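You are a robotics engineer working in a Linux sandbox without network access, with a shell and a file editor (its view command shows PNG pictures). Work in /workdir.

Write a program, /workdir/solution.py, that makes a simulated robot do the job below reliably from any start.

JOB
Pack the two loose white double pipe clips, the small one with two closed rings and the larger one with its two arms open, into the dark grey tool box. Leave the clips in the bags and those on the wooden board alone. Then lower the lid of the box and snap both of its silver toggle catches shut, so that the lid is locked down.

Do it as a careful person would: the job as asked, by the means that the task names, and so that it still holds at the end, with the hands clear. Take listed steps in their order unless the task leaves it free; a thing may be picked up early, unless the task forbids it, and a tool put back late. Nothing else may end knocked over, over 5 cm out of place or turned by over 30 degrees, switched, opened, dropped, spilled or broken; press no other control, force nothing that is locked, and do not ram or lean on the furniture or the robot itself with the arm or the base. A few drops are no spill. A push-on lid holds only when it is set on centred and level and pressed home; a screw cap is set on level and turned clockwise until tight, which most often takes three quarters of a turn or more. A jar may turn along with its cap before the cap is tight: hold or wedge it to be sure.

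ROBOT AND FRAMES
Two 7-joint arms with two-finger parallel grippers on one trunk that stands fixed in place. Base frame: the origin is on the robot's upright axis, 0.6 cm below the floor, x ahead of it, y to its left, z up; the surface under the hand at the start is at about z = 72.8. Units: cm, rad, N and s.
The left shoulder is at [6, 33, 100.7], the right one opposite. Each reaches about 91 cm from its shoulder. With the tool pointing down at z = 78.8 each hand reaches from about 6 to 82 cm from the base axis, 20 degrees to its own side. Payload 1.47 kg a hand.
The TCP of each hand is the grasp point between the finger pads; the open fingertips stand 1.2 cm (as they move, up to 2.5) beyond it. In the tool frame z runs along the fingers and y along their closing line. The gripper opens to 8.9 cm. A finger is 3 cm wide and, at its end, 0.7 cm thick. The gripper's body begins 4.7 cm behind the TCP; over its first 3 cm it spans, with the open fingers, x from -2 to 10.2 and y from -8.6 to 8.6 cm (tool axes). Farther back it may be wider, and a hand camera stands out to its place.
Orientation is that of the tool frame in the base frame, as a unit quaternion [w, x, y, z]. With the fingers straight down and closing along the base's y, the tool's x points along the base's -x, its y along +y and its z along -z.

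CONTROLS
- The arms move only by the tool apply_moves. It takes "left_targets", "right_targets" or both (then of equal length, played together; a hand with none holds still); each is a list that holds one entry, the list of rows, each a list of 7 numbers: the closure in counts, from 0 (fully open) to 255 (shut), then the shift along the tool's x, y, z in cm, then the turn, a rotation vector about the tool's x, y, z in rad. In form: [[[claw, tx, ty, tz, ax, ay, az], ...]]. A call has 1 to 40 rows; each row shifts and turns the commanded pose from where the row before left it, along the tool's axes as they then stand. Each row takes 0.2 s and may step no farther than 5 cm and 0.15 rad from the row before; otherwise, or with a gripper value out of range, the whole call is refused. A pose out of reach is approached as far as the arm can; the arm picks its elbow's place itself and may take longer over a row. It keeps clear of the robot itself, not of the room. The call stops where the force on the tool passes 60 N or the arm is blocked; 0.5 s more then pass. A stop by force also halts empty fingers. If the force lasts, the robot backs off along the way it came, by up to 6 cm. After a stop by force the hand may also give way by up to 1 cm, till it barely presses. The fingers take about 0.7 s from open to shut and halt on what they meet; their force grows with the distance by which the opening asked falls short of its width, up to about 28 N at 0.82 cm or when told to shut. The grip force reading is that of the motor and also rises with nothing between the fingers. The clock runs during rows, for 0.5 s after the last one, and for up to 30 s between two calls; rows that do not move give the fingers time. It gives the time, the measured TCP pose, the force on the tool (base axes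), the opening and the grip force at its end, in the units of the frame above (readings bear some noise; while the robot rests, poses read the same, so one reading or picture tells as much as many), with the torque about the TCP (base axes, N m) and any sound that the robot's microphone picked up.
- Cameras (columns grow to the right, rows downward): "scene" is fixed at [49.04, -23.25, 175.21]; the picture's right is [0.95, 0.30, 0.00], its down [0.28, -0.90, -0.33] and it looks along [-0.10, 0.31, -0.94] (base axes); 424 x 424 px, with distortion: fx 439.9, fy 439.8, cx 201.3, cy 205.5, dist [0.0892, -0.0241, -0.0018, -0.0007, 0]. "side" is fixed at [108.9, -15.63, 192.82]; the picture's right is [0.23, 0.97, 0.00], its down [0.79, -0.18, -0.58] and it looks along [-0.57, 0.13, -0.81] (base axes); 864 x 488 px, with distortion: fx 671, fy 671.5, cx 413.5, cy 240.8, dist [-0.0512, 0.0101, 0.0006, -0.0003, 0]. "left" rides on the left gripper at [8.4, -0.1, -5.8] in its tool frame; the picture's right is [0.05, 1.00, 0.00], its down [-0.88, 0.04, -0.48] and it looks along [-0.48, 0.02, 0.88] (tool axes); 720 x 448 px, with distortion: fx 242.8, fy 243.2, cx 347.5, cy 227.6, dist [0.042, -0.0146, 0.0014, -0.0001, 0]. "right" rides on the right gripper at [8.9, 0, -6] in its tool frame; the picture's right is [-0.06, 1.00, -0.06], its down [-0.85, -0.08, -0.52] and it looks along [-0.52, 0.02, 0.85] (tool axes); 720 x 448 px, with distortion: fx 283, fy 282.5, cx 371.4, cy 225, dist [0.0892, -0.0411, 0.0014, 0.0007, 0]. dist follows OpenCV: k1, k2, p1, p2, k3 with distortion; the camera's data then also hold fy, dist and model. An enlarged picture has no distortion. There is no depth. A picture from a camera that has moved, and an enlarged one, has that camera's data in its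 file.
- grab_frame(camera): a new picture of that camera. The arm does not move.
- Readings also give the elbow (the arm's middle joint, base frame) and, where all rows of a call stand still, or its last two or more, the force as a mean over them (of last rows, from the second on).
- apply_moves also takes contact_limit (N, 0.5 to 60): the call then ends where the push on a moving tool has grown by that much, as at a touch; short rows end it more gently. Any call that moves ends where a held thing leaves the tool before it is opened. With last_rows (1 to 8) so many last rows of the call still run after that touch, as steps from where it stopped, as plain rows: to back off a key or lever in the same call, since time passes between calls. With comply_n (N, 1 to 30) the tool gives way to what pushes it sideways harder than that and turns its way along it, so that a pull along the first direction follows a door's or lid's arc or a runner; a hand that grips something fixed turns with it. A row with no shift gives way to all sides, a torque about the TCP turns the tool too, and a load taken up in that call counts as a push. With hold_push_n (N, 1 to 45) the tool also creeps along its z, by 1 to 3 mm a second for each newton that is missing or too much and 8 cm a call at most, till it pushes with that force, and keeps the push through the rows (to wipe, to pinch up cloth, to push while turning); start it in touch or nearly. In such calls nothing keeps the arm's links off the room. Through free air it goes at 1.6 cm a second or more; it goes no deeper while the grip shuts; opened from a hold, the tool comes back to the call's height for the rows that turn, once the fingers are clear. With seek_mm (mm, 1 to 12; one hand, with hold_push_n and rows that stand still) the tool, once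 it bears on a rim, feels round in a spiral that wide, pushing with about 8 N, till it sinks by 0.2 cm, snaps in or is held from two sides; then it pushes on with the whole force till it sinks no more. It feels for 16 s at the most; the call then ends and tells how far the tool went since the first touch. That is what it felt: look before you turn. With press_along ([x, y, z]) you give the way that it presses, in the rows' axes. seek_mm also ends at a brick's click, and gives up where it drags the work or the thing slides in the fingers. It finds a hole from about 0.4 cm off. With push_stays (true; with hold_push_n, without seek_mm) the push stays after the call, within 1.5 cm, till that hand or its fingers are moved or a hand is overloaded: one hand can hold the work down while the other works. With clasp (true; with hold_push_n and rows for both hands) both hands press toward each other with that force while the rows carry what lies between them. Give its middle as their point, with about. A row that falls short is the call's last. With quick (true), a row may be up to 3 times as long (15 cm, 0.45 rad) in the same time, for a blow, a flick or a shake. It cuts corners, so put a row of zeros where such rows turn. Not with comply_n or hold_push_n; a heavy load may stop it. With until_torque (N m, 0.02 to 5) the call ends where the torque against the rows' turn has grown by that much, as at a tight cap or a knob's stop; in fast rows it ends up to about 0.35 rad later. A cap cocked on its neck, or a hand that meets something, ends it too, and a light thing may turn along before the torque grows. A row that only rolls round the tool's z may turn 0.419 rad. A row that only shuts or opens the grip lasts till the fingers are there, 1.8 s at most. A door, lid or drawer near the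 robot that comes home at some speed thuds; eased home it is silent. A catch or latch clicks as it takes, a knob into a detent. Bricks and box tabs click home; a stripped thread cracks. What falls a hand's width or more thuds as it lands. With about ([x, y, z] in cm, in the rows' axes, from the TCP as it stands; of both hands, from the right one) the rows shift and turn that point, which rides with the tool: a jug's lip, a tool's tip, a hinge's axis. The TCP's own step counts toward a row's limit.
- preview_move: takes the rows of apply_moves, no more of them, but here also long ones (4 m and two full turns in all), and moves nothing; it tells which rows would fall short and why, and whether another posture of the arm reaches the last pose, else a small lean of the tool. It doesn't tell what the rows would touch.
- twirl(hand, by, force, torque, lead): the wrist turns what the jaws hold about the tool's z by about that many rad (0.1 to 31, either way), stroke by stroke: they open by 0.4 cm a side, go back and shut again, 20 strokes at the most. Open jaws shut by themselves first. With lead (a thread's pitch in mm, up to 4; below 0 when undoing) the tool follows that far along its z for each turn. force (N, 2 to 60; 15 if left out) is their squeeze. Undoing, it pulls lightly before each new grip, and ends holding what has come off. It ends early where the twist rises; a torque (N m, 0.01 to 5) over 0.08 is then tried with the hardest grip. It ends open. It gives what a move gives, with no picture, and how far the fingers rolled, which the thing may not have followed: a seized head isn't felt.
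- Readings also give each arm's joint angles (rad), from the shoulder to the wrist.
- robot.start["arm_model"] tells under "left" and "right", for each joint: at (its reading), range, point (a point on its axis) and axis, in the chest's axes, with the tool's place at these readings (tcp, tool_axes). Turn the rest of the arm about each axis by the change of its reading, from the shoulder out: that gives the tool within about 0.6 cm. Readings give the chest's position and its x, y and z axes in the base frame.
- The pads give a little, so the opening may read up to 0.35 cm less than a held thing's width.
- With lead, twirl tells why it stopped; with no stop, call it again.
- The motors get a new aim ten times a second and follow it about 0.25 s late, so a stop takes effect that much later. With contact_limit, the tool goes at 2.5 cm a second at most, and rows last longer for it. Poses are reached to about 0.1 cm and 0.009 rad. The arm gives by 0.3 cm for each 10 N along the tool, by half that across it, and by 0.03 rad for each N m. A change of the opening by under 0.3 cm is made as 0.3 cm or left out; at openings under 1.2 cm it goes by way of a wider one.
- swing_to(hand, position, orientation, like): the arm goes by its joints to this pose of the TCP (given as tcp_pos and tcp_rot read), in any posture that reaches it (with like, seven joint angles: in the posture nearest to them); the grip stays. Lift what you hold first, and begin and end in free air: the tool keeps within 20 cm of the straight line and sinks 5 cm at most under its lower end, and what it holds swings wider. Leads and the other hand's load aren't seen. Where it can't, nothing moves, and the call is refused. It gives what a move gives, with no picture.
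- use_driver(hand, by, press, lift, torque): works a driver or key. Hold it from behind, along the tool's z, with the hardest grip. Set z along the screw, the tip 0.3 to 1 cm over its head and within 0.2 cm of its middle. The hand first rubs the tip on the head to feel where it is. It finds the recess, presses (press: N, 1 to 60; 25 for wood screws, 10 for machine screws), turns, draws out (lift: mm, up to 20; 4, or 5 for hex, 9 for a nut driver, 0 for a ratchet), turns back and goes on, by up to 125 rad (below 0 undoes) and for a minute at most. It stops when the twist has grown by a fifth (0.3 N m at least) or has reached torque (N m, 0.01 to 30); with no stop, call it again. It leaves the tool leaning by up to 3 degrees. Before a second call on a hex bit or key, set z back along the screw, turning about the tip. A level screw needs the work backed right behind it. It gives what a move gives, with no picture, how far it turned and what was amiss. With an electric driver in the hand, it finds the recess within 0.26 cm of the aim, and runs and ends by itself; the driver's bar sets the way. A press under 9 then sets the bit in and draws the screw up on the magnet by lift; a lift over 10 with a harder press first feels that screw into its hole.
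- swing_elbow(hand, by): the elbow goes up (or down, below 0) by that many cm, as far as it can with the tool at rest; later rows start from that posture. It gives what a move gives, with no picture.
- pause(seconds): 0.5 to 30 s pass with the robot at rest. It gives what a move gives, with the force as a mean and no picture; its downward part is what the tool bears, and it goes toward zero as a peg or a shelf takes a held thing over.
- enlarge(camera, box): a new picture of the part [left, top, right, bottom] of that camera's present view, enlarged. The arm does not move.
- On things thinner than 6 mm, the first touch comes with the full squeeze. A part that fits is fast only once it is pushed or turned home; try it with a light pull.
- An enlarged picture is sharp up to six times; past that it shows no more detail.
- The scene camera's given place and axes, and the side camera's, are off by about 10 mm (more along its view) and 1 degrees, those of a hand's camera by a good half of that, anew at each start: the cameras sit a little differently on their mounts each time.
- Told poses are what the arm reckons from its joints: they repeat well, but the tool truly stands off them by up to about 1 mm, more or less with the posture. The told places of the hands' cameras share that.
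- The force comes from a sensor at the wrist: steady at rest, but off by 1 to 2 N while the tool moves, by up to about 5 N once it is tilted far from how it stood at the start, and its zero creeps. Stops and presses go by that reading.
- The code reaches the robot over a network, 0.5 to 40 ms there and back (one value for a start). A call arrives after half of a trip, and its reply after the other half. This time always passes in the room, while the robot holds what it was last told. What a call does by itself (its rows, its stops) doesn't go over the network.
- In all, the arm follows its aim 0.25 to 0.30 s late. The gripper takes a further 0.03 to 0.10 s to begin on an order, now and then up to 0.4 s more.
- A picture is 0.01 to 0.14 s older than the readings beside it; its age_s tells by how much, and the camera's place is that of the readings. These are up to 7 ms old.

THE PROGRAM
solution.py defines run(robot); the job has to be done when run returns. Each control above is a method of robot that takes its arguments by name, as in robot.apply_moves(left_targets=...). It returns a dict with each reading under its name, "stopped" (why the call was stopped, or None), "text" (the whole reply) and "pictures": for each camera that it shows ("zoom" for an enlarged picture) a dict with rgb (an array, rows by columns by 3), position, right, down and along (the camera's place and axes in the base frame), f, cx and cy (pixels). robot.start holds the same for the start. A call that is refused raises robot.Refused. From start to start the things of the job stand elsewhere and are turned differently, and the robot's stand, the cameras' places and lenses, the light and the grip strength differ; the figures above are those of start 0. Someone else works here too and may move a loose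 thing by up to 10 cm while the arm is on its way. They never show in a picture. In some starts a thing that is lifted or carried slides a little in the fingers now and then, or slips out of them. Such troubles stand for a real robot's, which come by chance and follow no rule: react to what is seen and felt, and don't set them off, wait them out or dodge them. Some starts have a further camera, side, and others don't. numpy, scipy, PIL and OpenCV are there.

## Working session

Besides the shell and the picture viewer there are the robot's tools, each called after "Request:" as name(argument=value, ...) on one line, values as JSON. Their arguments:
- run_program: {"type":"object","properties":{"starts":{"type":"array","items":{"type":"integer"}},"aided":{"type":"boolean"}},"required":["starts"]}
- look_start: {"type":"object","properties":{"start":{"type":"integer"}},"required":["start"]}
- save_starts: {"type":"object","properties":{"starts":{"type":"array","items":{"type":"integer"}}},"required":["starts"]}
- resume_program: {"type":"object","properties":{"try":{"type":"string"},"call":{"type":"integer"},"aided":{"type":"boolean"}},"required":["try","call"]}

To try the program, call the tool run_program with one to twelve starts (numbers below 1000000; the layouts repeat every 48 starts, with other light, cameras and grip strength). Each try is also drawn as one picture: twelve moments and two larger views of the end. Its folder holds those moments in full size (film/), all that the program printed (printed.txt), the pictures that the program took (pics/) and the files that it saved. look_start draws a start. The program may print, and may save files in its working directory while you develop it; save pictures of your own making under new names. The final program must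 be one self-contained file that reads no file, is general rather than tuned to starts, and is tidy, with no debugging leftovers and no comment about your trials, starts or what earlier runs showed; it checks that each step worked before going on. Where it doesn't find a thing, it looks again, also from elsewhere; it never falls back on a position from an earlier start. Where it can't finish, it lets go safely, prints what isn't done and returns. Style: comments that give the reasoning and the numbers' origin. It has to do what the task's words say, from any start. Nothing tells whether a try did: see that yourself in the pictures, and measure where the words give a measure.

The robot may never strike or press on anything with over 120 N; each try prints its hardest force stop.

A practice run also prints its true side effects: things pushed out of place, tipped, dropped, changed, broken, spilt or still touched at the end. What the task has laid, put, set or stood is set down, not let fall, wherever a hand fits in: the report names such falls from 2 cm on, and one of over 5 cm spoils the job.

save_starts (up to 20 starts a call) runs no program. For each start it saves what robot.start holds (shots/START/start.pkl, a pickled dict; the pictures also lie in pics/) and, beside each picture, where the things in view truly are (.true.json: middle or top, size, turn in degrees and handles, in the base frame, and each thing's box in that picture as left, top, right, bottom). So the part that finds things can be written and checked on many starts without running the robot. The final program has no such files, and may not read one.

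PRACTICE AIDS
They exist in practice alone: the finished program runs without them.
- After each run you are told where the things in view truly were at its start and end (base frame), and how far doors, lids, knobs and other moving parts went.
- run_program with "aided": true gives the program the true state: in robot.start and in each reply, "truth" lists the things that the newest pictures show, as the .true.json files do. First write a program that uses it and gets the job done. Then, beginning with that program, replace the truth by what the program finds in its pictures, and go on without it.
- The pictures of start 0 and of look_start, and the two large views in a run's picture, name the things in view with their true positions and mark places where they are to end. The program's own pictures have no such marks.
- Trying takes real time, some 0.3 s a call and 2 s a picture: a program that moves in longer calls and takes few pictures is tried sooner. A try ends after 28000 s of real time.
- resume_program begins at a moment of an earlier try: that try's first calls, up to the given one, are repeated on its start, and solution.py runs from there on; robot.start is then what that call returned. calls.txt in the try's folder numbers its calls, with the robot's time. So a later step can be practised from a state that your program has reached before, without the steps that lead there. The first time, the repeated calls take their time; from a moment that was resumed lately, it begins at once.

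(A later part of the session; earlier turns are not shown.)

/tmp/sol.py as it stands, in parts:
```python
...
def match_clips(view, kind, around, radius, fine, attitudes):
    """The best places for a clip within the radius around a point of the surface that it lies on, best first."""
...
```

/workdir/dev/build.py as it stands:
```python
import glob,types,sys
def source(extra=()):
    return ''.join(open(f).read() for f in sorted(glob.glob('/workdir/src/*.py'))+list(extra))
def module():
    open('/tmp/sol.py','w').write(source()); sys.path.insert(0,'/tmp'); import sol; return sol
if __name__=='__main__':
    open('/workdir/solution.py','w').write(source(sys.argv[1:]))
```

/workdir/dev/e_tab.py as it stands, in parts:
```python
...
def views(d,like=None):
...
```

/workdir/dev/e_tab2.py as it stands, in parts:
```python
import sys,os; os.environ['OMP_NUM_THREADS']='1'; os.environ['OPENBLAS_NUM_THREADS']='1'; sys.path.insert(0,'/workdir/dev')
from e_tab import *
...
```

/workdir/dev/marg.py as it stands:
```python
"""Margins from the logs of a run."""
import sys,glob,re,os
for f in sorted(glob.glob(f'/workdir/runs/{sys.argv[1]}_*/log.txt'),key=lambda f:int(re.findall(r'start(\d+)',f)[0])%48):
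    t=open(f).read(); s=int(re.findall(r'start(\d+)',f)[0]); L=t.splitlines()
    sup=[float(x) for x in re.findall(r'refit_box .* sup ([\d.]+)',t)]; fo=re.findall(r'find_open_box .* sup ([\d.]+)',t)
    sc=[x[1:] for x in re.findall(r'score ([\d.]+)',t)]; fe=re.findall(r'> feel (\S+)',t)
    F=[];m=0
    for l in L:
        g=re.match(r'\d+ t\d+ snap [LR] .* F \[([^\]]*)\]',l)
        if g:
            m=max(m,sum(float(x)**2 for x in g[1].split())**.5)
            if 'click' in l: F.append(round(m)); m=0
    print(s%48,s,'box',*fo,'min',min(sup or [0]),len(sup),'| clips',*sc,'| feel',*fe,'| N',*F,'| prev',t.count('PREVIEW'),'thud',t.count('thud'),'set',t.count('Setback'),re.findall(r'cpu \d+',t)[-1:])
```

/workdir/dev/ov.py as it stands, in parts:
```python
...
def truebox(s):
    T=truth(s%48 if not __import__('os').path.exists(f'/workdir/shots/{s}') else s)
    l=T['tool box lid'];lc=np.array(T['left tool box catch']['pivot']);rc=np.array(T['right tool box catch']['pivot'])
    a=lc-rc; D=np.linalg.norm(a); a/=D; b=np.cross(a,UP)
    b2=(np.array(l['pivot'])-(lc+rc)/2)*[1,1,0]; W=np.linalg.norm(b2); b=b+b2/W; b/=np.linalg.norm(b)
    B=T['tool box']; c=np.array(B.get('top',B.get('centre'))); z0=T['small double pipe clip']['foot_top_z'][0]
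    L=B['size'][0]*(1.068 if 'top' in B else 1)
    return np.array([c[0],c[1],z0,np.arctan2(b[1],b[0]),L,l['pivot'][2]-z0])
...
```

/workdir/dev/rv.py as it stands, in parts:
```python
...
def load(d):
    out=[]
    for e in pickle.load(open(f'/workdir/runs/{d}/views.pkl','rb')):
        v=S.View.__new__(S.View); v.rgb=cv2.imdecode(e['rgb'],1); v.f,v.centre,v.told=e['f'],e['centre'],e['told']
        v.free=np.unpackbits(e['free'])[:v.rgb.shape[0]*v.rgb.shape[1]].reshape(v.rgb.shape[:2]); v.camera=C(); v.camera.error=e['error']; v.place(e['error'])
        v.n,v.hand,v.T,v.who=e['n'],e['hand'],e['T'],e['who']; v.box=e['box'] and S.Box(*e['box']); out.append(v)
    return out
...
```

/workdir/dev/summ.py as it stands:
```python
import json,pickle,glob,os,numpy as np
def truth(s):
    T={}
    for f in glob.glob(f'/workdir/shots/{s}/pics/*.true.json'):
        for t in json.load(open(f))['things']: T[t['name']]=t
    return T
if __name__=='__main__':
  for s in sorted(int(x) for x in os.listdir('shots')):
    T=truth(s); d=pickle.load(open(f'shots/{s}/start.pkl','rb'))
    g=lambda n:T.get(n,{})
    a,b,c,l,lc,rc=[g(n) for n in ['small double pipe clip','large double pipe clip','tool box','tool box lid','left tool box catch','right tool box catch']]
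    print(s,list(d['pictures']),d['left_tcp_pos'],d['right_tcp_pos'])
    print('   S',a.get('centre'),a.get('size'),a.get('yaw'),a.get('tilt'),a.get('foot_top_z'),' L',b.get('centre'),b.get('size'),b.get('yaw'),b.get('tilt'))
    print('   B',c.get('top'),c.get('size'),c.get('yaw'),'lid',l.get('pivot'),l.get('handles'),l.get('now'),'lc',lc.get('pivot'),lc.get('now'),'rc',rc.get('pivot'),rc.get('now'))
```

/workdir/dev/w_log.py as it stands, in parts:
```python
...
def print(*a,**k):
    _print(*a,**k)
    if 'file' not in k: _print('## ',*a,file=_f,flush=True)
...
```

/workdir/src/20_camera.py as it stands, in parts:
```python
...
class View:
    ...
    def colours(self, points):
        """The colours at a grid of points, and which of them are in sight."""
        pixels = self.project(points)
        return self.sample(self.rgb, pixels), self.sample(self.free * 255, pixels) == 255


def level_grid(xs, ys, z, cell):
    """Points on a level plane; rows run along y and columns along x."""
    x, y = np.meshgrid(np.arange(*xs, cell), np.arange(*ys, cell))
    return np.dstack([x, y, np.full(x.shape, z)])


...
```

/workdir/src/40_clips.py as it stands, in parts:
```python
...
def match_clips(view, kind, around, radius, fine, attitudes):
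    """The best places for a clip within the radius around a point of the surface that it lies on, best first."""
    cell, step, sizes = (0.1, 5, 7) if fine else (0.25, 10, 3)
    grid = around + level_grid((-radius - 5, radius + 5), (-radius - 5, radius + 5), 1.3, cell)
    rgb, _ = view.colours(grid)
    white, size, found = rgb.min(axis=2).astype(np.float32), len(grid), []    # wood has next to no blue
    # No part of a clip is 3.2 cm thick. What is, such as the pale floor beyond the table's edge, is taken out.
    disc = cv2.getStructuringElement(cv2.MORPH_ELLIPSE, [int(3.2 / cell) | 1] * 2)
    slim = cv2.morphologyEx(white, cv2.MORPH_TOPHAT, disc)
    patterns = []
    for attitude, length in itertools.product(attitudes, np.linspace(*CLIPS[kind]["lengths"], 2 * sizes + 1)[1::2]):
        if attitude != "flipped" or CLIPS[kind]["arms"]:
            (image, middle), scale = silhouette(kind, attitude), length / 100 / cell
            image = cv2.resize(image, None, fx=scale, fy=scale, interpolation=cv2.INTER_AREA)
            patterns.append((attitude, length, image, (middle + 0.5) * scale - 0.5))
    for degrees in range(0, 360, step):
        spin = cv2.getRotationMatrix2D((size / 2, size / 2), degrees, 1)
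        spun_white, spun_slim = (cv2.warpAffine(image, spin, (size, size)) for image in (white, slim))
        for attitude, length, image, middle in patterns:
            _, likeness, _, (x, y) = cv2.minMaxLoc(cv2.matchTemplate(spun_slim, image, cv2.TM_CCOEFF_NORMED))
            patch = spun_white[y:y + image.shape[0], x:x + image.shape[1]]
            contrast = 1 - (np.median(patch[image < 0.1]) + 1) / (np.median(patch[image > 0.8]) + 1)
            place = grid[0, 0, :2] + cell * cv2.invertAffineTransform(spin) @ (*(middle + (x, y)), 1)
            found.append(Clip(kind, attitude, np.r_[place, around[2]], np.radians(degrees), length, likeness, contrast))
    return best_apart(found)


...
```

Request:
run_program(starts=[96000,97777,99554,101331,103108,104885,106662,108439,110216,111993,113770,115547])

```text
start 96000: the program ran to its end; ended at 237 s after 137 calls; force stops 0; side effects: none; picture: runs/038_start96000/film.png
truly, at the start (base frame, cm): small double pipe clip middle [56.6, -10.6, 73.5], turned -84.0 degrees; tool box top [52.1, 15.1, 73.2], turned -83.0 degrees; large double pipe clip middle [42.8, -20.5, 73.5], turned 75.0 degrees; tool box lid middle [69.7, 17.3, 95.1], turned to 105.0 degrees (shut 0.0, open 105.0); left tool box catch middle [37.2, 24.6, 82.6], turned to 80.0 degrees (shut 0.0, open 80.0); right tool box catch middle [40.1, 2.1, 82.6], turned to 80.0 degrees (shut 0.0, open 80.0)
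truly, at the end (base frame, cm): small double pipe clip middle [56.9, 0.8, 73.9], turned 127.0 degrees; tool box top [52.4, 15.1, 73.2], turned -83.0 degrees; large double pipe clip middle [52.8, 10.3, 73.9], turned -83.0 degrees; tool box lid middle [51.9, 15.0, 89.5], turned to -0.0 degrees (shut 0.0, open 105.0); left tool box catch middle [39.7, 25.0, 85.4], turned to 0.0 degrees (shut 0.0, open 80.0); right tool box catch middle [42.5, 2.4, 85.4], turned to 0.0 degrees (shut 0.0, open 80.0)
truly, parts that move: tool box lid turns from 0 (shut) to 105 (open) degrees: 105 at the start, -0 to 105 on the way, -0 at the end; left tool box catch turns from 0 (shut) to 80 (open) degrees: 80 at the start, 0 to 80 on the way, 0 at the end; right tool box catch turns from 0 (shut) to 80 (open) degrees: 80 at the start, -0 to 80 on the way, 0 at the end; small clip jaw turns from -5 (shut) to 20 (open) degrees: -5 at the start, -5 to -5 on the way, -5 at the end; large loose clip right lid turns from 0 (shut) to 150 (open) degrees: 70 at the start, 70 to 70 on the way, 70 at the end; small loose clip left lid turns from 0 (shut) to 150 (open) degrees: -0 at the start, -0 to -0 on the way, -0 at the end; large loose clip left lid turns from 0 (shut) to 150 (open) degrees: 97 at the start, 97 to 97 on the way, 97 at the end; small clip jaw turns from -5 (shut) to 20 (open) degrees: -5 at the start, -5 to -5 on the way, -5 at the end
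Both clips are in the box, the lid is down and both catches have clicked shut.

start 97777: the program ran to its end; ended at 242 s after 144 calls; force stops 0; side effects: none; picture: runs/038_start97777/film.png
truly, at the start (base frame, cm): small double pipe clip middle [58.1, -25.4, 80.4], turned -50.0 degrees; tool box top [55.3, 15.7, 80.0], turned -88.0 degrees; large double pipe clip middle [53.2, -12.4, 80.4], turned -107.0 degrees; tool box lid middle [74.8, 16.4, 103.6], turned to 105.0 degrees (shut 0.0, open 105.0); left tool box catch middle [39.9, 28.0, 89.7], turned to 80.0 degrees (shut 0.0, open 80.0); right tool box catch middle [40.7, 2.5, 89.7], turned to 80.0 degrees (shut 0.0, open 80.0)
truly, at the end (base frame, cm): small double pipe clip middle [52.8, 4.4, 80.8], turned 122.0 degrees; tool box top [54.8, 15.8, 80.0], turned -88.0 degrees; large double pipe clip middle [57.9, 13.1, 80.9], turned -117.0 degrees; tool box lid middle [54.3, 15.7, 96.8], turned to -0.0 degrees (shut 0.0, open 105.0); left tool box catch middle [41.5, 28.0, 92.7], turned to 0.0 degrees (shut 0.0, open 80.0); right tool box catch middle [42.6, 2.4, 92.7], turned to 0.0 degrees (shut 0.0, open 80.0)
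truly, parts that move: tool box lid turns from 0 (shut) to 105 (open) degrees: 105 at the start, -0 to 105 on the way, -0 at the end; left tool box catch turns from 0 (shut) to 80 (open) degrees: 80 at the start, 0 to 80 on the way, 0 at the end; right tool box catch turns from 0 (shut) to 80 (open) degrees: 80 at the start, 0 to 80 on the way, 0 at the end; small clip jaw turns from -5 (shut) to 20 (open) degrees: -5 at the start, -5 to -5 on the way, -5 at the end; small loose clip left lid turns from 0 (shut) to 150 (open) degrees: -0 at the start, -0 to -0 on the way, -0 at the end; small loose clip right lid turns from 0 (shut) to 150 (open) degrees: -0 at the start, -0 to -0 on the way, -0 at the end; small clip jaw turns from -5 (shut) to 20 (open) degrees: -5 at the start, -5 to -5 on the way, -5 at the end; large loose clip right lid turns from 0 (shut) to 150 (open) degrees: 70 at the start, 70 to 70 on the way, 70 at the end
Both clips are in the box, the lid is down and both catches have clicked shut.

start 99554: the program ran to its end; ended at 268 s after 161 calls; force stops 0; side effects: none; picture: runs/038_start99554/film.png
truly, at the start (base frame, cm): small double pipe clip middle [50.6, -27.2, 73.8], turned 142.0 degrees; tool box top [55.8, 15.4, 73.5], turned -82.0 degrees; large double pipe clip middle [47.8, -37.4, 73.8], turned 68.0 degrees; tool box lid middle [73.1, 17.7, 95.2], turned to 105.0 degrees (shut 0.0, open 105.0); left tool box catch middle [41.1, 24.7, 82.9], turned to 80.0 degrees (shut 0.0, open 80.0); right tool box catch middle [44.0, 2.5, 82.9], turned to 80.0 degrees (shut 0.0, open 80.0)
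truly, at the end (base frame, cm): small double pipe clip middle [58.5, 5.8, 74.2], turned 70.0 degrees; tool box top [56.4, 15.3, 73.5], turned -80.0 degrees; large double pipe clip middle [56.0, 17.6, 74.2], turned -110.0 degrees; tool box lid middle [56.0, 15.2, 89.7], turned to -0.0 degrees (shut 0.0, open 105.0); left tool box catch middle [43.5, 24.3, 85.7], turned to 0.0 degrees (shut 0.0, open 80.0); right tool box catch middle [47.4, 2.3, 85.7], turned to 0.0 degrees (shut 0.0, open 80.0)
truly, parts that move: tool box lid turns from 0 (shut) to 105 (open) degrees: 105 at the start, -0 to 105 on the way, -0 at the end; left tool box catch turns from 0 (shut) to 80 (open) degrees: 80 at the start, 0 to 80 on the way, 0 at the end; right tool box catch turns from 0 (shut) to 80 (open) degrees: 80 at the start, 0 to 80 on the way, 0 at the end; small loose clip right lid turns from 0 (shut) to 150 (open) degrees: -0 at the start, -0 to -0 on the way, -0 at the end; large loose clip right lid turns from 0 (shut) to 150 (open) degrees: 70 at the start, 70 to 70 on the way, 70 at the end; small loose clip left lid turns from 0 (shut) to 150 (open) degrees: -0 at the start, -0 to -0 on the way, -0 at the end; large clip jaw turns from -5 (shut) to 20 (open) degrees: -5 at the start, -5 to -5 on the way, -5 at the end; large clip jaw turns from -5 (shut) to 20 (open) degrees: -5 at the start, -5 to -5 on the way, -5 at the end
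Both clips are in the box, the lid is down and both catches have clicked shut.

start 101331: the program ran to its end; ended at 247 s after 142 calls; force stops 0; side effects: none; picture: runs/038_start101331/film.png
truly, at the start (base frame, cm): small double pipe clip middle [52.4, -25.4, 79.1], turned 15.0 degrees; tool box top [46.7, 5.4, 78.8], turned -86.0 degrees; large double pipe clip middle [50.7, -32.8, 79.2], turned 75.0 degrees; tool box lid middle [65.4, 6.7, 101.2], turned to 105.0 degrees (shut 0.0, open 105.0); left tool box catch middle [31.4, 16.7, 87.7], turned to 80.0 degrees (shut 0.0, open 80.0); right tool box catch middle [33.2, -8.1, 87.7], turned to 80.0 degrees (shut 0.0, open 80.0)
truly, at the end (base frame, cm): small double pipe clip middle [45.4, -8.8, 79.5], turned 64.0 degrees; tool box top [46.9, 5.3, 78.8], turned -86.0 degrees; large double pipe clip middle [46.8, 2.4, 79.6], turned -116.0 degrees; tool box lid middle [46.4, 5.2, 94.3], turned to -0.0 degrees (shut 0.0, open 105.0); left tool box catch middle [33.6, 16.8, 90.4], turned to 0.0 degrees (shut 0.0, open 80.0); right tool box catch middle [35.4, -8.0, 90.4], turned to 0.0 degrees (shut 0.0, open 80.0)
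truly, parts that move: tool box lid turns from 0 (shut) to 105 (open) degrees: 105 at the start, -0 to 105 on the way, -0 at the end; left tool box catch turns from 0 (shut) to 80 (open) degrees: 80 at the start, 0 to 80 on the way, 0 at the end; right tool box catch turns from 0 (shut) to 80 (open) degrees: 80 at the start, 0 to 80 on the way, 0 at the end; large loose clip left lid turns from 0 (shut) to 150 (open) degrees: 97 at the start, 97 to 97 on the way, 97 at the end; large loose clip right lid turns from 0 (shut) to 150 (open) degrees: 70 at the start, 70 to 70 on the way, 70 at the end; small loose clip left lid turns from 0 (shut) to 150 (open) degrees: -0 at the start, -0 to -0 on the way, -0 at the end; large clip jaw turns from -5 (shut) to 20 (open) degrees: -5 at the start, -5 to -5 on the way, -5 at the end; large clip jaw turns from -5 (shut) to 20 (open) degrees: -5 at the start, -5 to -5 on the way, -5 at the end
Both clips are in the box, the lid is down and both catches have clicked shut.

start 103108: the program ran to its end; ended at 330 s after 167 calls; force stops 0; side effects: none; picture: runs/038_start103108/film.png
truly, at the start (base frame, cm): small double pipe clip middle [38.3, -43.0, 79.9], turned -144.0 degrees; tool box top [48.6, 12.6, 79.5], turned -95.0 degrees; large double pipe clip middle [43.6, -21.8, 79.9], turned 167.0 degrees; tool box lid middle [66.4, 11.0, 101.4], turned to 105.0 degrees (shut 0.0, open 105.0); left tool box catch middle [35.9, 25.4, 88.6], turned to 80.0 degrees (shut 0.0, open 80.0); right tool box catch middle [33.8, 2.1, 88.6], turned to 80.0 degrees (shut 0.0, open 80.0); tool box middle [48.6, 12.6, 85.1], turned -95.0 degrees
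truly, at the end (base frame, cm): small double pipe clip middle [48.4, 1.9, 80.3], turned 55.0 degrees; tool box top [48.6, 12.7, 79.5], turned -94.0 degrees; large double pipe clip middle [46.4, 12.5, 80.3], turned -34.0 degrees; tool box lid middle [48.1, 12.7, 95.3], turned to -0.0 degrees (shut 0.0, open 105.0); left tool box catch middle [37.8, 25.2, 91.4], turned to 0.0 degrees (shut 0.0, open 80.0); right tool box catch middle [36.0, 1.9, 91.4], turned to 0.0 degrees (shut 0.0, open 80.0)
truly, parts that move: tool box lid turns from 0 (shut) to 105 (open) degrees: 105 at the start, -0 to 105 on the way, -0 at the end; left tool box catch turns from 0 (shut) to 80 (open) degrees: 80 at the start, 0 to 80 on the way, 0 at the end; right tool box catch turns from 0 (shut) to 80 (open) degrees: 80 at the start, 0 to 80 on the way, 0 at the end; small clip jaw turns from -5 (shut) to 20 (open) degrees: -5 at the start, -5 to -5 on the way, -5 at the end; small loose clip left lid turns from 0 (shut) to 150 (open) degrees: -0 at the start, -0 to -0 on the way, -0 at the end; large loose clip right lid turns from 0 (shut) to 150 (open) degrees: 70 at the start, 70 to 70 on the way, 70 at the end; small clip jaw turns from -5 (shut) to 20 (open) degrees: -5 at the start, -5 to -5 on the way, -5 at the end; small loose clip right lid turns from 0 (shut) to 150 (open) degrees: -0 at the start, -0 to -0 on the way, -0 at the end
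Setback: the box may have been moved.
Both clips are in the box, the lid is down and both catches have clicked shut.

start 104885: the program ran to its end; ended at 230 s after 146 calls; force stops 0; side effects: none; picture: runs/038_start104885/film.png
truly, at the start (base frame, cm): small double pipe clip middle [60.2, -30.4, 71.9], turned -173.0 degrees; tool box top [51.9, 18.4, 71.5], turned -93.0 degrees; large double pipe clip middle [51.6, -30.3, 71.9], turned 106.0 degrees; tool box lid middle [67.4, 17.7, 90.7], turned to 105.0 degrees (shut 0.0, open 105.0); left tool box catch middle [40.5, 28.9, 79.8], turned to 80.0 degrees (shut 0.0, open 80.0); right tool box catch middle [39.6, 9.0, 79.8], turned to 80.0 degrees (shut 0.0, open 80.0)
truly, at the end (base frame, cm): small double pipe clip middle [49.4, 8.4, 72.2], turned -123.0 degrees; tool box top [51.9, 18.2, 71.5], turned -93.0 degrees; large double pipe clip middle [52.0, 18.0, 72.3], turned -63.0 degrees; tool box lid middle [51.5, 18.2, 85.9], turned to -0.0 degrees (shut 0.0, open 105.0); left tool box catch middle [42.4, 28.6, 82.3], turned to 0.0 degrees (shut 0.0, open 80.0); right tool box catch middle [41.5, 8.7, 82.3], turned to 0.0 degrees (shut 0.0, open 80.0)
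truly, parts that move: tool box lid turns from 0 (shut) to 105 (open) degrees: 105 at the start, -0 to 105 on the way, -0 at the end; left tool box catch turns from 0 (shut) to 80 (open) degrees: 80 at the start, 0 to 80 on the way, 0 at the end; right tool box catch turns from 0 (shut) to 80 (open) degrees: 80 at the start, 0 to 80 on the way, 0 at the end; large clip jaw turns from -5 (shut) to 20 (open) degrees: -5 at the start, -5 to -4.9 on the way, -4.9 at the end; large clip jaw turns from -5 (shut) to 20 (open) degrees: -5 at the start, -5 to -5 on the way, -5 at the end; small loose clip right lid turns from 0 (shut) to 150 (open) degrees: -0 at the start, -0 to -0 on the way, -0 at the end; large loose clip left lid turns from 0 (shut) to 150 (open) degrees: 97 at the start, 97 to 97 on the way, 97 at the end; large loose clip right lid turns from 0 (shut) to 150 (open) degrees: 70 at the start, 70 to 70 on the way, 70 at the end
Both clips are in the box, the lid is down and both catches have clicked shut.

start 106662: the program ran to its end; ended at 235 s after 147 calls; force stops 0; side effects: none; picture: runs/038_start106662/film.png
truly, at the start (base frame, cm): small double pipe clip middle [50.1, -16.3, 71.9], turned 134.0 degrees; tool box top [58.9, 11.1, 71.6], turned -75.0 degrees; large double pipe clip middle [60.2, -14.0, 72.0], turned -91.0 degrees; tool box lid middle [74.4, 15.3, 91.5], turned to 105.0 degrees (shut 0.0, open 105.0); left tool box catch middle [44.4, 17.8, 80.3], turned to 80.0 degrees (shut 0.0, open 80.0); right tool box catch middle [49.8, -2.0, 80.3], turned to 80.0 degrees (shut 0.0, open 80.0)
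truly, at the end (base frame, cm): small double pipe clip middle [61.0, 6.2, 72.3], turned 107.0 degrees; tool box top [58.7, 12.0, 71.6], turned -73.0 degrees; large double pipe clip middle [57.4, 16.2, 72.3], turned -73.0 degrees; tool box lid middle [58.3, 11.8, 86.5], turned to -0.0 degrees (shut 0.0, open 105.0); left tool box catch middle [45.8, 18.7, 82.8], turned to 0.0 degrees (shut 0.0, open 80.0); right tool box catch middle [51.9, -0.9, 82.8], turned to 0.0 degrees (shut 0.0, open 80.0)
truly, parts that move: tool box lid turns from 0 (shut) to 105 (open) degrees: 105 at the start, -0 to 105 on the way, -0 at the end; left tool box catch turns from 0 (shut) to 80 (open) degrees: 80 at the start, 0 to 80 on the way, 0 at the end; right tool box catch turns from 0 (shut) to 80 (open) degrees: 80 at the start, 0 to 80 on the way, 0 at the end; small loose clip right lid turns from 0 (shut) to 150 (open) degrees: -0 at the start, -0 to -0 on the way, -0 at the end; small clip jaw turns from -5 (shut) to 20 (open) degrees: -5 at the start, -5 to -5 on the way, -5 at the end; small loose clip left lid turns from 0 (shut) to 150 (open) degrees: -0 at the start, -0 to -0 on the way, -0 at the end; small clip jaw turns from -5 (shut) to 20 (open) degrees: -5 at the start, -5 to -5 on the way, -5 at the end; large clip jaw turns from -5 (shut) to 20 (open) degrees: -5 at the start, -5 to -5 on the way, -5 at the end
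Both clips are in the box, the lid is down and both catches have clicked shut.

start 108439: the program ran to its end; ended at 239 s after 136 calls; force stops 0; side effects: none; picture: runs/038_start108439/film.png
truly, at the start (base frame, cm): small double pipe clip middle [46.7, -33.6, 72.6], turned -91.0 degrees; tool box top [50.1, -5.7, 72.3], turned 66.0 degrees; large double pipe clip middle [61.9, -42.7, 72.7], turned -74.0 degrees; tool box lid middle [35.7, 0.6, 92.1], turned to 105.0 degrees (shut 0.0, open 105.0); left tool box catch middle [57.2, -19.7, 81.0], turned to 80.0 degrees (shut 0.0, open 80.0); right tool box catch middle [65.2, -1.3, 81.0], turned to 80.0 degrees (shut 0.0, open 80.0)
truly, at the end (base frame, cm): small double pipe clip middle [47.4, -13.2, 73.0], turned 97.0 degrees; tool box top [50.2, -5.7, 72.3], turned 67.0 degrees; large double pipe clip middle [49.5, -3.1, 73.1], turned 96.0 degrees; tool box lid middle [50.5, -5.8, 87.3], turned to -0.0 degrees (shut 0.0, open 105.0); left tool box catch middle [55.4, -18.8, 83.6], turned to 0.0 degrees (shut 0.0, open 80.0); right tool box catch middle [63.3, -0.4, 83.6], turned to 0.0 degrees (shut 0.0, open 80.0)
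truly, parts that move: tool box lid turns from 0 (shut) to 105 (open) degrees: 105 at the start, -0 to 105 on the way, -0 at the end; left tool box catch turns from 0 (shut) to 80 (open) degrees: 80 at the start, 0 to 80 on the way, 0 at the end; right tool box catch turns from 0 (shut) to 80 (open) degrees: 80 at the start, 0 to 80 on the way, 0 at the end; small clip jaw turns from -5 (shut) to 20 (open) degrees: -5 at the start, -5 to -5 on the way, -5 at the end; small loose clip right lid turns from 0 (shut) to 150 (open) degrees: -0 at the start, -0 to -0 on the way, -0 at the end; small loose clip left lid turns from 0 (shut) to 150 (open) degrees: -0 at the start, -0 to -0 on the way, -0 at the end; large clip jaw turns from -5 (shut) to 20 (open) degrees: -5 at the start, -5 to -5 on the way, -5 at the end; large loose clip left lid turns from 0 (shut) to 150 (open) degrees: 97 at the start, 97 to 97 on the way, 97 at the end
Both clips are in the box, the lid is down and both catches have clicked shut.

start 110216: the program ran to its end; ended at 257 s after 150 calls; force stops 0; side effects: none; picture: runs/038_start110216/film.png
truly, at the start (base frame, cm): small double pipe clip middle [53.0, -19.8, 81.0], turned 68.0 degrees; tool box top [59.4, 19.8, 80.6], turned -79.0 degrees; large double pipe clip middle [60.1, -8.8, 81.1], turned 15.0 degrees; tool box lid middle [77.3, 23.1, 103.3], turned to 105.0 degrees (shut 0.0, open 105.0); left tool box catch middle [43.5, 28.7, 90.4], turned to 80.0 degrees (shut 0.0, open 80.0); right tool box catch middle [47.8, 5.7, 90.4], turned to 80.0 degrees (shut 0.0, open 80.0)
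truly, at the end (base frame, cm): small double pipe clip middle [61.1, 12.7, 81.4], turned 101.0 degrees; tool box top [59.3, 19.9, 80.6], turned -80.0 degrees; large double pipe clip middle [58.9, 22.4, 81.5], turned -50.0 degrees; tool box lid middle [58.9, 19.8, 97.5], turned to -0.0 degrees (shut 0.0, open 105.0); left tool box catch middle [45.8, 29.4, 93.3], turned to 0.0 degrees (shut 0.0, open 80.0); right tool box catch middle [49.8, 6.3, 93.3], turned to 0.0 degrees (shut 0.0, open 80.0)
truly, parts that move: tool box lid turns from 0 (shut) to 105 (open) degrees: 105 at the start, -0 to 105 on the way, -0 at the end; left tool box catch turns from 0 (shut) to 80 (open) degrees: 80 at the start, 0 to 80 on the way, 0 at the end; right tool box catch turns from 0 (shut) to 80 (open) degrees: 80 at the start, -0 to 80 on the way, 0 at the end; large loose clip left lid turns from 0 (shut) to 150 (open) degrees: 97 at the start, 97 to 97 on the way, 97 at the end; small loose clip left lid turns from 0 (shut) to 150 (open) degrees: -0 at the start, -0 to -0 on the way, -0 at the end; small clip jaw turns from -5 (shut) to 20 (open) degrees: -5 at the start, -5 to -5 on the way, -5 at the end; small loose clip right lid turns from 0 (shut) to 150 (open) degrees: -0 at the start, -0 to -0 on the way, -0 at the end; small clip jaw turns from -5 (shut) to 20 (open) degrees: -5 at the start, -5 to -5 on the way, -5 at the end
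Both clips are in the box, the lid is down and both catches have clicked shut.

start 111993: the program ran to its end; ended at 234 s after 147 calls; force stops 0; side effects: none; picture: runs/038_start111993/film.png
truly, at the start (base frame, cm): small double pipe clip middle [50.0, -42.0, 73.0], turned 78.0 degrees; tool box top [58.5, 0.4, 72.7], turned -96.0 degrees; large double pipe clip middle [44.8, -30.6, 73.1], turned 25.0 degrees; tool box lid middle [74.0, -1.2, 92.5], turned to 105.0 degrees (shut 0.0, open 105.0); left tool box catch middle [47.6, 11.5, 81.6], turned to 80.0 degrees (shut 0.0, open 80.0); right tool box catch middle [45.5, -8.2, 81.6], turned to 80.0 degrees (shut 0.0, open 80.0)
truly, at the end (base frame, cm): small double pipe clip middle [57.3, -7.3, 73.4], turned -98.0 degrees; tool box top [58.5, 0.5, 72.7], turned -97.0 degrees; large double pipe clip middle [58.8, 2.6, 73.5], turned 54.0 degrees; tool box lid middle [58.0, 0.5, 87.9], turned to -0.0 degrees (shut 0.0, open 105.0); left tool box catch middle [49.8, 11.5, 84.1], turned to 0.0 degrees (shut 0.0, open 80.0); right tool box catch middle [47.4, -8.2, 84.1], turned to 0.0 degrees (shut 0.0, open 80.0)
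truly, parts that move: tool box lid turns from 0 (shut) to 105 (open) degrees: 105 at the start, -0 to 105 on the way, -0 at the end; left tool box catch turns from 0 (shut) to 80 (open) degrees: 80 at the start, 0 to 80 on the way, 0 at the end; right tool box catch turns from 0 (shut) to 80 (open) degrees: 80 at the start, 0 to 80 on the way, 0 at the end; large loose clip left lid turns from 0 (shut) to 150 (open) degrees: 97 at the start, 97 to 97 on the way, 97 at the end; large clip jaw turns from -5 (shut) to 20 (open) degrees: -5 at the start, -5 to -5 on the way, -5 at the end; large clip jaw turns from -5 (shut) to 20 (open) degrees: -5 at the start, -5 to -5 on the way, -5 at the end; large loose clip right lid turns from 0 (shut) to 150 (open) degrees: 70 at the start, 70 to 70 on the way, 70 at the end; small loose clip right lid turns from 0 (shut) to 150 (open) degrees: -0 at the start, -0 to -0 on the way, -0 at the end
Both clips are in the box, the lid is down and both catches have clicked shut.

start 113770: the program ran to its end; ended at 436 s after 332 calls; force stops 0; side effects: none; picture: runs/038_start113770/film.png
truly, at the start (base frame, cm): small double pipe clip middle [47.7, -27.6, 80.1], turned -129.0 degrees; tool box top [52.1, 8.9, 79.8], turned -92.0 degrees; large double pipe clip middle [35.0, -41.5, 80.1], turned 99.0 degrees; tool box lid middle [71.3, 8.4, 103.8], turned to 105.0 degrees (shut 0.0, open 105.0); left tool box catch middle [37.7, 21.6, 90.3], turned to 80.0 degrees (shut 0.0, open 80.0); right tool box catch middle [37.1, -2.9, 90.3], turned to 80.0 degrees (shut 0.0, open 80.0)
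truly, at the end (base frame, cm): small double pipe clip middle [49.6, -1.6, 80.5], turned 118.0 degrees; tool box top [52.1, 8.9, 79.8], turned -92.0 degrees; large double pipe clip middle [35.0, -41.5, 80.1], turned 99.0 degrees; tool box lid middle [71.3, 8.4, 103.8], turned to 105.0 degrees (shut 0.0, open 105.0); left tool box catch middle [37.7, 21.6, 90.3], turned to 80.0 degrees (shut 0.0, open 80.0); right tool box catch middle [37.1, -2.9, 90.3], turned to 80.0 degrees (shut 0.0, open 80.0)
truly, parts that move: tool box lid turns from 0 (shut) to 105 (open) degrees: 105 at the start, 105 to 105 on the way, 105 at the end; left tool box catch turns from 0 (shut) to 80 (open) degrees: 80 at the start, 80 to 80 on the way, 80 at the end; right tool box catch turns from 0 (shut) to 80 (open) degrees: 80 at the start, 80 to 80 on the way, 80 at the end; small loose clip right lid turns from 0 (shut) to 150 (open) degrees: -0 at the start, -0 to -0 on the way, -0 at the end; small loose clip left lid turns from 0 (shut) to 150 (open) degrees: -0 at the start, -0 to -0 on the way, -0 at the end; large loose clip right lid turns from 0 (shut) to 150 (open) degrees: 70 at the start, 70 to 70 on the way, 70 at the end; large clip jaw turns from -5 (shut) to 20 (open) degrees: -5 at the start, -5 to -5 on the way, -5 at the end; large clip jaw turns from -5 (shut) to 20 (open) degrees: -5 at the start, -5 to -5 on the way, -5 at the end
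Setback: the large clip was not found.
Setback: the large clip was not found.
Setback: the large clip was not found.
Setback: the large clip was not found.
Setback: the large clip was not found.
Setback: the large clip was not found.
Setback: the large clip was not found.
Not done: pack the large clip; lower the lid; snap the first catch shut; snap the second catch shut; take the hands away.

start 115547: the program ran to its end; ended at 242 s after 150 calls; force stops 0; side effects: none; picture: runs/038_start115547/film.png
truly, at the start (base frame, cm): small double pipe clip middle [55.9, -24.8, 81.2], turned -174.0 degrees; tool box top [55.4, 15.0, 80.9], turned -87.0 degrees; large double pipe clip middle [46.5, -26.6, 81.3], turned 89.0 degrees; tool box lid middle [73.9, 16.1, 103.9], turned to 105.0 degrees (shut 0.0, open 105.0); left tool box catch middle [40.6, 26.0, 90.9], turned to 80.0 degrees (shut 0.0, open 80.0); right tool box catch middle [41.9, 2.4, 90.9], turned to 80.0 degrees (shut 0.0, open 80.0)
truly, at the end (base frame, cm): small double pipe clip middle [56.6, 5.0, 81.6], turned -115.0 degrees; tool box top [55.9, 14.9, 80.9], turned -85.0 degrees; large double pipe clip middle [53.6, 14.6, 81.7], turned -25.0 degrees; tool box lid middle [55.4, 14.8, 98.2], turned to -0.0 degrees (shut 0.0, open 105.0); left tool box catch middle [43.0, 25.6, 93.9], turned to 0.0 degrees (shut 0.0, open 80.0); right tool box catch middle [45.2, 2.0, 93.9], turned to 0.0 degrees (shut 0.0, open 80.0)
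truly, parts that move: tool box lid turns from 0 (shut) to 105 (open) degrees: 105 at the start, -0 to 105 on the way, -0 at the end; left tool box catch turns from 0 (shut) to 80 (open) degrees: 80 at the start, 0 to 80 on the way, 0 at the end; right tool box catch turns from 0 (shut) to 80 (open) degrees: 80 at the start, 0 to 80 on the way, 0 at the end; large loose clip left lid turns from 0 (shut) to 150 (open) degrees: 97 at the start, 97 to 97 on the way, 97 at the end; large clip jaw turns from -5 (shut) to 20 (open) degrees: -5 at the start, -5 to -5 on the way, -5 at the end; large clip jaw turns from -5 (shut) to 20 (open) degrees: -5 at the start, -5 to -5 on the way, -5 at the end; small loose clip right lid turns from 0 (shut) to 150 (open) degrees: -0 at the start, -0 to -0 on the way, -0 at the end; large loose clip right lid turns from 0 (shut) to 150 (open) degrees: 70 at the start, 70 to 70 on the way, 70 at the end
Both clips are in the box, the lid is down and both catches have clicked shut.
```

```bash
cd /workdir && python3 dev/marg.py 038; grep match_clips runs/038_start113770/log.txt | head -7 | cut -c1-150; cat > /tmp/c10.py <<'EOF'
import sys; sys.path.insert(0,'/workdir/dev')
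from rv import *
V=load('038_start113770'); P=np.array([35,-41.5,79.4]); ims=[]
for v in V[:20]:
    g=P+S.level_grid((-9,9),(-9,9),1.3,.06); rgb,seen=v.colours(g)
    if seen[150,150]:
        c=S.match_clips(v,'large',P,3,False,S.LYING)[0]; f=S.match_clips(v,'large',P,3,True,S.LYING)[0]
        H=S.match_clips(v,'large',np.r_[v.eye[:2],P[2]],36,False,S.LYING)[:3]
        print(v.n,v.who[:2],v.eye,round(c.score,2),round(f.score,2),[(h.middle[:2].round().tolist(),round(float(h.score),2)) for h in H]); ims.append(rgb)
cv2.imwrite('/tmp/a.png',np.hstack(ims[-5:])[...,::-1])
EOF
python3 /tmp/c10.py
```

```text
0 96000 box 0.85 min 0.81 6 | clips .93 .78 .87 .94 .89 .86 | feel 0.24 -0.01 -0.02 -0.03 0.13 0.06 | N 10 4 | prev 0 thud 0 set 0 ['cpu 22']
1 97777 box 0.85 min 0.75 6 | clips .92 .88 .85 .93 .79 .92 | feel 0.12 -0.02 -0.02 -0.22 0.19 0.06 | N 15 13 | prev 0 thud 0 set 0 ['cpu 23']
2 99554 box 0.84 min 0.73 6 | clips .84 .84 .84 .87 .51 .89 | feel -0.12 -0.06 0.03 -0.16 0.05 0.07 | N 18 24 | prev 6 thud 0 set 0 ['cpu 24']
3 101331 box 0.82 min 0.82 6 | clips .94 .82 .89 .96 .89 .92 | feel 0.67 -0.07 0.01 -0.26 -0.36 -0.28 | N 11 8 | prev 5 thud 0 set 0 ['cpu 24']
4 103108 box 0.83 min 0.64 11 | clips .90 .87 .91 .92 .89 .93 | feel 0.82 0.03 0.02 0.1 0.33 0.25 | N 3 5 | prev 1 thud 0 set 1 ['cpu 87']
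5 104885 box 0.72 min 0.68 6 | clips .89 .82 .86 .95 .91 .83 | feel 0.22 -0.07 0.01 -0.06 0.1 0.14 | N 2 4 | prev 7 thud 0 set 0 ['cpu 22']
6 106662 box 0.86 min 0.8 6 | clips .88 .89 .88 .93 .82 .90 | feel -0.13 -0.07 -0.01 -0.03 0.09 0.1 | N 7 19 | prev 0 thud 0 set 0 ['cpu 20']
7 108439 box 0.90 min 0.81 6 | clips .87 .82 .90 .95 .84 .93 | feel -0.74 -0.04 0.01 -0.1 0.21 0.19 | N 5 11 | prev 0 thud 0 set 0 ['cpu 23']
8 110216 box 0.84 min 0.65 7 | clips .88 .86 .90 .96 .90 .93 | feel 0.1 -0.19 -0.03 -0.21 -0.02 -0.07 | N 8 6 | prev 0 thud 0 set 0 ['cpu 23']
9 111993 box 0.84 min 0.74 6 | clips .88 .86 .87 .93 .85 .84 | feel -0.19 -0.07 0.0 -0.06 0.06 0.04 | N 25 13 | prev 0 thud 0 set 0 ['cpu 24']
10 113770 box 0.82 min 0.82 1 | clips .91 .87 .85 .47 .50 .58 .45 .52 .59 .47 .52 .59 .62 .44 .50 .60 .53 .47 .52 .59 .60 .51 .46 .50 .60 .54 .45 .52 .59 .50 .63 | feel -0.08 0.05 | N | prev 0 thud 0 set 7 ['cpu 80']
11 115547 box 0.81 min 0.7 6 | clips .90 .87 .89 .92 .89 .91 | feel -0.09 -0.04 0.0 -0.17 -0.04 -0.05 | N 21 26 | prev 0 thud 0 set 0 ['cpu 21']
   > match_clips small flat [ 47.94 -27.96  79.47] yaw -130 len 6.7 score 0.91 (0.6s)
   > match_clips small flat [ 48.05 -27.8   79.47] yaw -130 len 6.7 score 0.87 (0.2s)
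   > match_clips small flat [49.43 -1.85 79.82] yaw 120 len 6.7 score 0.85 (0.4s)
   > match_clips large flipped [47.94 12.25 79.82] yaw -130 len 6.8 score 0.47 (1.2s)
   > match_clips large flipped [ 37.72 -63.31  79.4 ] yaw 45 len 6.2 score 0.50 (1.2s)
   > match_clips large flat [ 31.7  -57.56  79.4 ] yaw -130 len 6.2 score 0.58 (1.2s)
   > match_clips large flipped [48.01 12.19 79.82] yaw -130 len 6.8 score 0.45 (1.2s)
1 ['survey', 'attempt'] [ 19.77  14.97 137.35] 0.66 0.68 [([45.0, 23.0], 0.67), ([7.0, 40.0], 0.62), ([46.0, -8.0], 0.57)]
2 ['survey', 'attempt'] [ 20.81 -12.67 133.04] 0.58 0.57 [([47.0, -0.0], 0.66), ([60.0, -20.0], 0.63), ([35.0, -42.0], 0.6)]
11 ['survey', 'attempt'] [ 45.03 -38.06 135.2 ] 0.59 0.57 [([48.0, -28.0], 0.61), ([63.0, -72.0], 0.61), ([37.0, -41.0], 0.58)]
14 ['survey', 'attempt'] [ 52.03  11.85 135.21] 0.44 0.41 [([49.0, -28.0], 0.56), ([30.0, -6.0], 0.54), ([69.0, -21.0], 0.5)]
33 ['box_has_stayed', 'carry_to_box'] [ 38.34  48.71 131.73] 0.39 0.38 [([72.0, 18.0], 0.63), ([4.0, 48.0], 0.59), ([79.0, 26.0], 0.59)]
34 ['box_has_stayed', 'carry_to_box'] [ 45.72   3.97 106.19] 0.4 0.38 [([80.0, -20.0], 0.62), ([19.0, -26.0], 0.61), ([81.0, -3.0], 0.61)]
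51 ['look_down', 'wide_views'] [ 52.   -28.   125.25] 0.59 0.58 [([31.0, -58.0], 0.65), ([66.0, -49.0], 0.6), ([37.0, -41.0], 0.59)]
54 ['look_down', 'close_look'] [ 31.12 -58.23 107.36] 0.65 0.63 [([35.0, -42.0], 0.66), ([17.0, -68.0], 0.55), ([24.0, -51.0], 0.51)]
59 ['look_down', 'wide_views'] [ 51.73  -0.28 125.56] 0.5 0.46 [([14.0, 24.0], 0.55), ([49.0, -2.0], 0.55), ([24.0, 8.0], 0.54)]
62 ['look_down', 'wide_views'] [ 52.23   9.02 125.43] 0.41 0.4 [([26.0, 13.0], 0.58), ([36.0, 7.0], 0.56), ([28.0, -3.0], 0.54)]
67 ['look_down', 'wide_views'] [ 44.97 -48.   125.33] 0.57 0.56 [([38.0, -64.0], 0.65), ([66.0, -66.0], 0.62), ([58.0, -74.0], 0.61)]
73 ['look_down', 'wide_views'] [ 66.07 -29.91 125.21] 0.59 0.58 [([88.0, 8.0], 0.64), ([66.0, -52.0], 0.59), ([37.0, -41.0], 0.59)]
78 ['look_down', 'wide_views'] [ 51.99  27.71 125.51] 0.53 0.54 [([17.0, 33.0], 0.54), ([38.0, 19.0], 0.53), ([26.0, 22.0], 0.53)]
```

View /tmp/a.png

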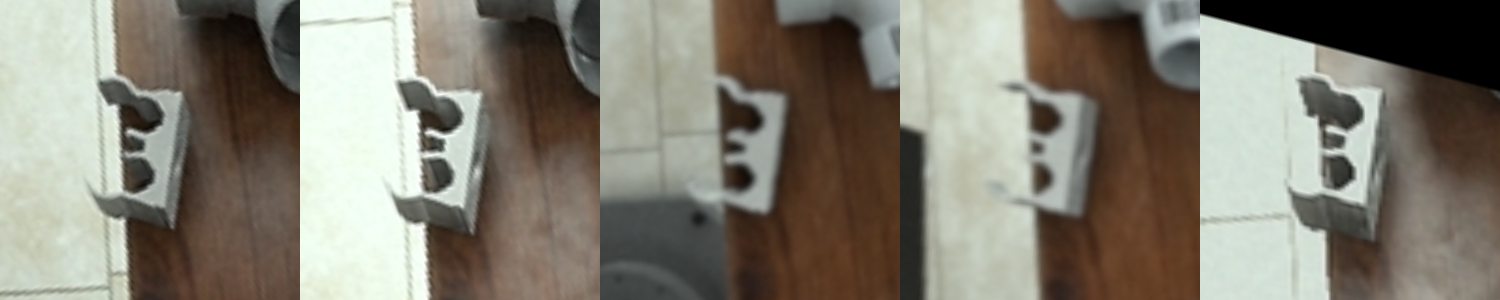

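```bash
cd /workdir && cat > dev/e_con.py <<'EOF'
"""True and false clip candidates in saved views, with likeness and several contrasts."""
import sys,os,inspect; os.environ['OMP_NUM_THREADS']='1'; os.environ['OPENBLAS_NUM_THREADS']='1'; sys.path.insert(0,'/workdir/dev')
from rv import *
from summ import truth
cv2.setNumThreads(1)
src=inspect.getsource(S.match_clips).replace("likeness, contrast))","likeness, 1)); found[-1].con=1-(np.percentile(patch[image<0.1],[50,35,25,15])+1)/(np.median(patch[image>0.8])+1)")
exec(src,S.__dict__)
def one(d):
    s=int(d.split('start')[1]); out=[]
    if s%48==23: return out
    T=truth(s%48); z=truebox(s%48)[2]
    try: V=load(d)
    except Exception: return out
    for v in V:
        if 'survey' not in v.who and not ('wide_views' in v.who and v.n<80 and d.startswith('038')): continue
        for k in ('small','large'):
            P=np.r_[T[k+' double pipe clip']['centre'][:2],z]
            for h in S.match_clips(v,k,np.r_[v.eye[:2],z],36,False,S.LYING)[:4]:
                out.append((d,v.n,k,np.linalg.norm(h.middle-P)<1.5,h.score,h.con,h.middle))
    return out
if __name__=='__main__':
    from multiprocessing import Pool
    D=[os.path.basename(os.path.dirname(f)) for f in sorted(glob.glob('/workdir/runs/*/views.pkl'))]
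    D=list({d.split('start')[1]:d for d in D}.values())
    with Pool(2) as p: R=sum(p.map(one,D),[])
    pickle.dump(R,open('/tmp/con.pkl','wb')); print(len(D),len(R))
EOF
time python3 dev/e_con.py; python3 - <<'EOF'
import pickle,numpy as np
np.set_printoptions(precision=2,suppress=True)
R=pickle.load(open('/tmp/con.pkl','rb'))
print('false, by likeness')
for r in sorted([r for r in R if not r[3]],key=lambda r:-r[4])[:14]: print(r[0],r[1],r[2],round(r[4],2),r[5],r[6])
print('true, by contrast')
for r in sorted([r for r in R if r[3]],key=lambda r:r[5][0])[:20]: print(r[0],r[1],r[2],round(r[4],2),r[5])
EOF
```

```text
69 3216
false, by likeness
038_start104885 11 large 0.89 [0.77 0.79 0.8  0.83] [ 51.36 -28.81  71.2 ]
038_start104885 2 large 0.88 [0.72 0.74 0.75 0.8 ] [ 51.86 -32.62  71.2 ]
038_start99554 3 small 0.87 [0.73 0.76 0.79 0.85] [ 49.34 -28.33  73.  ]
025_start4808 8 large 0.87 [0.81 0.84 0.86 0.87] [61.2 -7.7 80.2]
027_start11552 14 large 0.87 [0.72 0.79 0.81 0.85] [ 57.12 -22.15  72.9 ]
017_start27 11 large 0.86 [0.83 0.85 0.86 0.87] [ 73.42 -25.57  78.  ]
038_start113770 73 small 0.86 [0.64 0.67 0.67 0.7 ] [49.13 -1.55 79.3 ]
038_start113770 62 small 0.86 [0.65 0.67 0.68 0.7 ] [49.3  -1.88 79.3 ]
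038_start113770 51 small 0.85 [0.61 0.63 0.65 0.68] [49.4  -1.46 79.3 ]
038_start113770 78 small 0.85 [0.69 0.71 0.72 0.74] [49.42 -2.32 79.3 ]
038_start113770 59 small 0.84 [0.71 0.73 0.74 0.77] [49.42 -1.79 79.3 ]
038_start99554 3 large 0.84 [0.66 0.75 0.81 0.87] [ 46.67 -38.42  73.  ]
038_start106662 11 large 0.84 [0.84 0.86 0.87 0.88] [ 61.49 -13.01  71.3 ]
017_start27 2 small 0.82 [0.63 0.69 0.74 0.81] [ 47.29 -24.23  78.  ]
true, by contrast
025_start4810 11 large 0.82 [-0.07  0.76  0.85  0.9 ]
038_start113770 73 large 0.72 [-0.02  0.28  0.45  0.73]
038_start113770 11 large 0.82 [0.17 0.67 0.74 0.8 ]
038_start113770 51 large 0.8 [0.22 0.5  0.65 0.72]
038_start99554 15 small 0.68 [0.35 0.43 0.56 0.69]
038_start113770 67 large 0.83 [0.39 0.63 0.75 0.78]
019_start38417 2 small 0.7 [0.44 0.56 0.65 0.74]
014_start34 6 small 0.64 [0.46 0.53 0.54 0.56]
019_start48020 14 small 0.78 [0.47 0.53 0.63 0.73]
025_start4833 2 small 0.79 [0.5  0.56 0.61 0.65]
037_start39 2 small 0.78 [0.5  0.65 0.72 0.81]
025_start4801 14 small 0.79 [0.51 0.59 0.63 0.71]
019_start33615 2 small 0.82 [0.51 0.6  0.65 0.69]
027_start3846 1 small 0.58 [0.52 0.57 0.6  0.64]
038_start115547 14 small 0.82 [0.52 0.55 0.62 0.66]
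027_start1923 14 small 0.68 [0.53 0.62 0.72 0.81]
038_start106662 1 small 0.59 [0.53 0.57 0.65 0.73]
038_start97777 14 small 0.72 [0.56 0.64 0.72 0.8 ]
019_start33615 8 small 0.79 [0.57 0.63 0.65 0.67]
025_start4833 8 small 0.8 [0.57 0.64 0.69 0.72]
real	1m51.656s
user	3m36.545s
sys	0m0.731s
```

```bash
cd /workdir && python3 - <<'EOF'
import pickle,numpy as np,sys,functools
sys.path.insert(0,'dev'); from summ import truth
truth=functools.cache(truth)
np.set_printoptions(precision=2,suppress=True)
R=pickle.load(open('/tmp/con.pkl','rb')); F=[]
for r in R:
    s=int(r[0].split('start')[1])%48; P=np.array(truth(s)[r[2]+' double pipe clip']['centre'][:2])
    if np.linalg.norm(r[6][:2]-P)>4 and not (s==10 and r[1]>30 and r[2]=='small'): F.append(r)
for r in sorted(F,key=lambda r:-r[4])[:16]: print(r[0],r[1],r[2],round(r[4],2),r[5],r[6])
for i in range(4):
    sc=np.array([r[4]*np.interp(r[5][i],[.45,.65],[.5,1]) for r in F]); print(i,np.sort(sc)[-6:],(sc>.62).sum(),len(sc))
EOF
```

```text
019_start57626 5 large 0.73 [0.64 0.7  0.75 0.77] [72.83 15.6  71.5 ]
029_start14434 5 large 0.73 [0.56 0.78 0.81 0.83] [70.36 22.24 73.3 ]
029_start14419 15 large 0.72 [0.53 0.73 0.76 0.77] [83.35 29.32 70.9 ]
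027_start8669 8 small 0.71 [0.42 0.47 0.51 0.56] [83.71  0.84 81.3 ]
014_start3 4 large 0.71 [0.63 0.75 0.79 0.88] [70.5  28.52 78.4 ]
011_start35 1 large 0.71 [0.62 0.71 0.75 0.77] [60.43 25.49 79.  ]
038_start99554 1 small 0.71 [0.53 0.62 0.68 0.71] [48.39 25.27 73.  ]
038_start96000 3 large 0.71 [0.59 0.74 0.77 0.8 ] [48.72  3.68 72.8 ]
029_start14434 8 small 0.7 [0.35 0.4  0.48 0.53] [ 75.82 -14.85  73.3 ]
014_start34 4 large 0.7 [0.54 0.72 0.79 0.82] [70.62 22.42 73.3 ]
027_start12514 5 large 0.7 [0.56 0.75 0.84 0.89] [71.05 22.29 73.3 ]
038_start96000 9 small 0.7 [0.38 0.42 0.46 0.53] [ 83.26 -10.64  72.8 ]
025_start4810 1 large 0.7 [0.6  0.66 0.7  0.75] [46.93 23.65 79.3 ]
038_start101331 5 large 0.7 [0.63 0.75 0.82 0.9 ] [70.59 27.   78.4 ]
038_start103108 8 small 0.7 [0.42 0.48 0.65 0.79] [ 85.48 -23.47  79.1 ]
038_start99554 1 large 0.7 [0.66 0.73 0.77 0.79] [48.57 25.25 73.  ]
0 [0.7  0.7  0.7  0.7  0.7  0.72] 232 2759
1 [0.71 0.71 0.71 0.72 0.73 0.73] 399 2759
2 [0.71 0.71 0.71 0.72 0.73 0.73] 518 2759
3 [0.71 0.71 0.71 0.72 0.73 0.73] 633 2759
```

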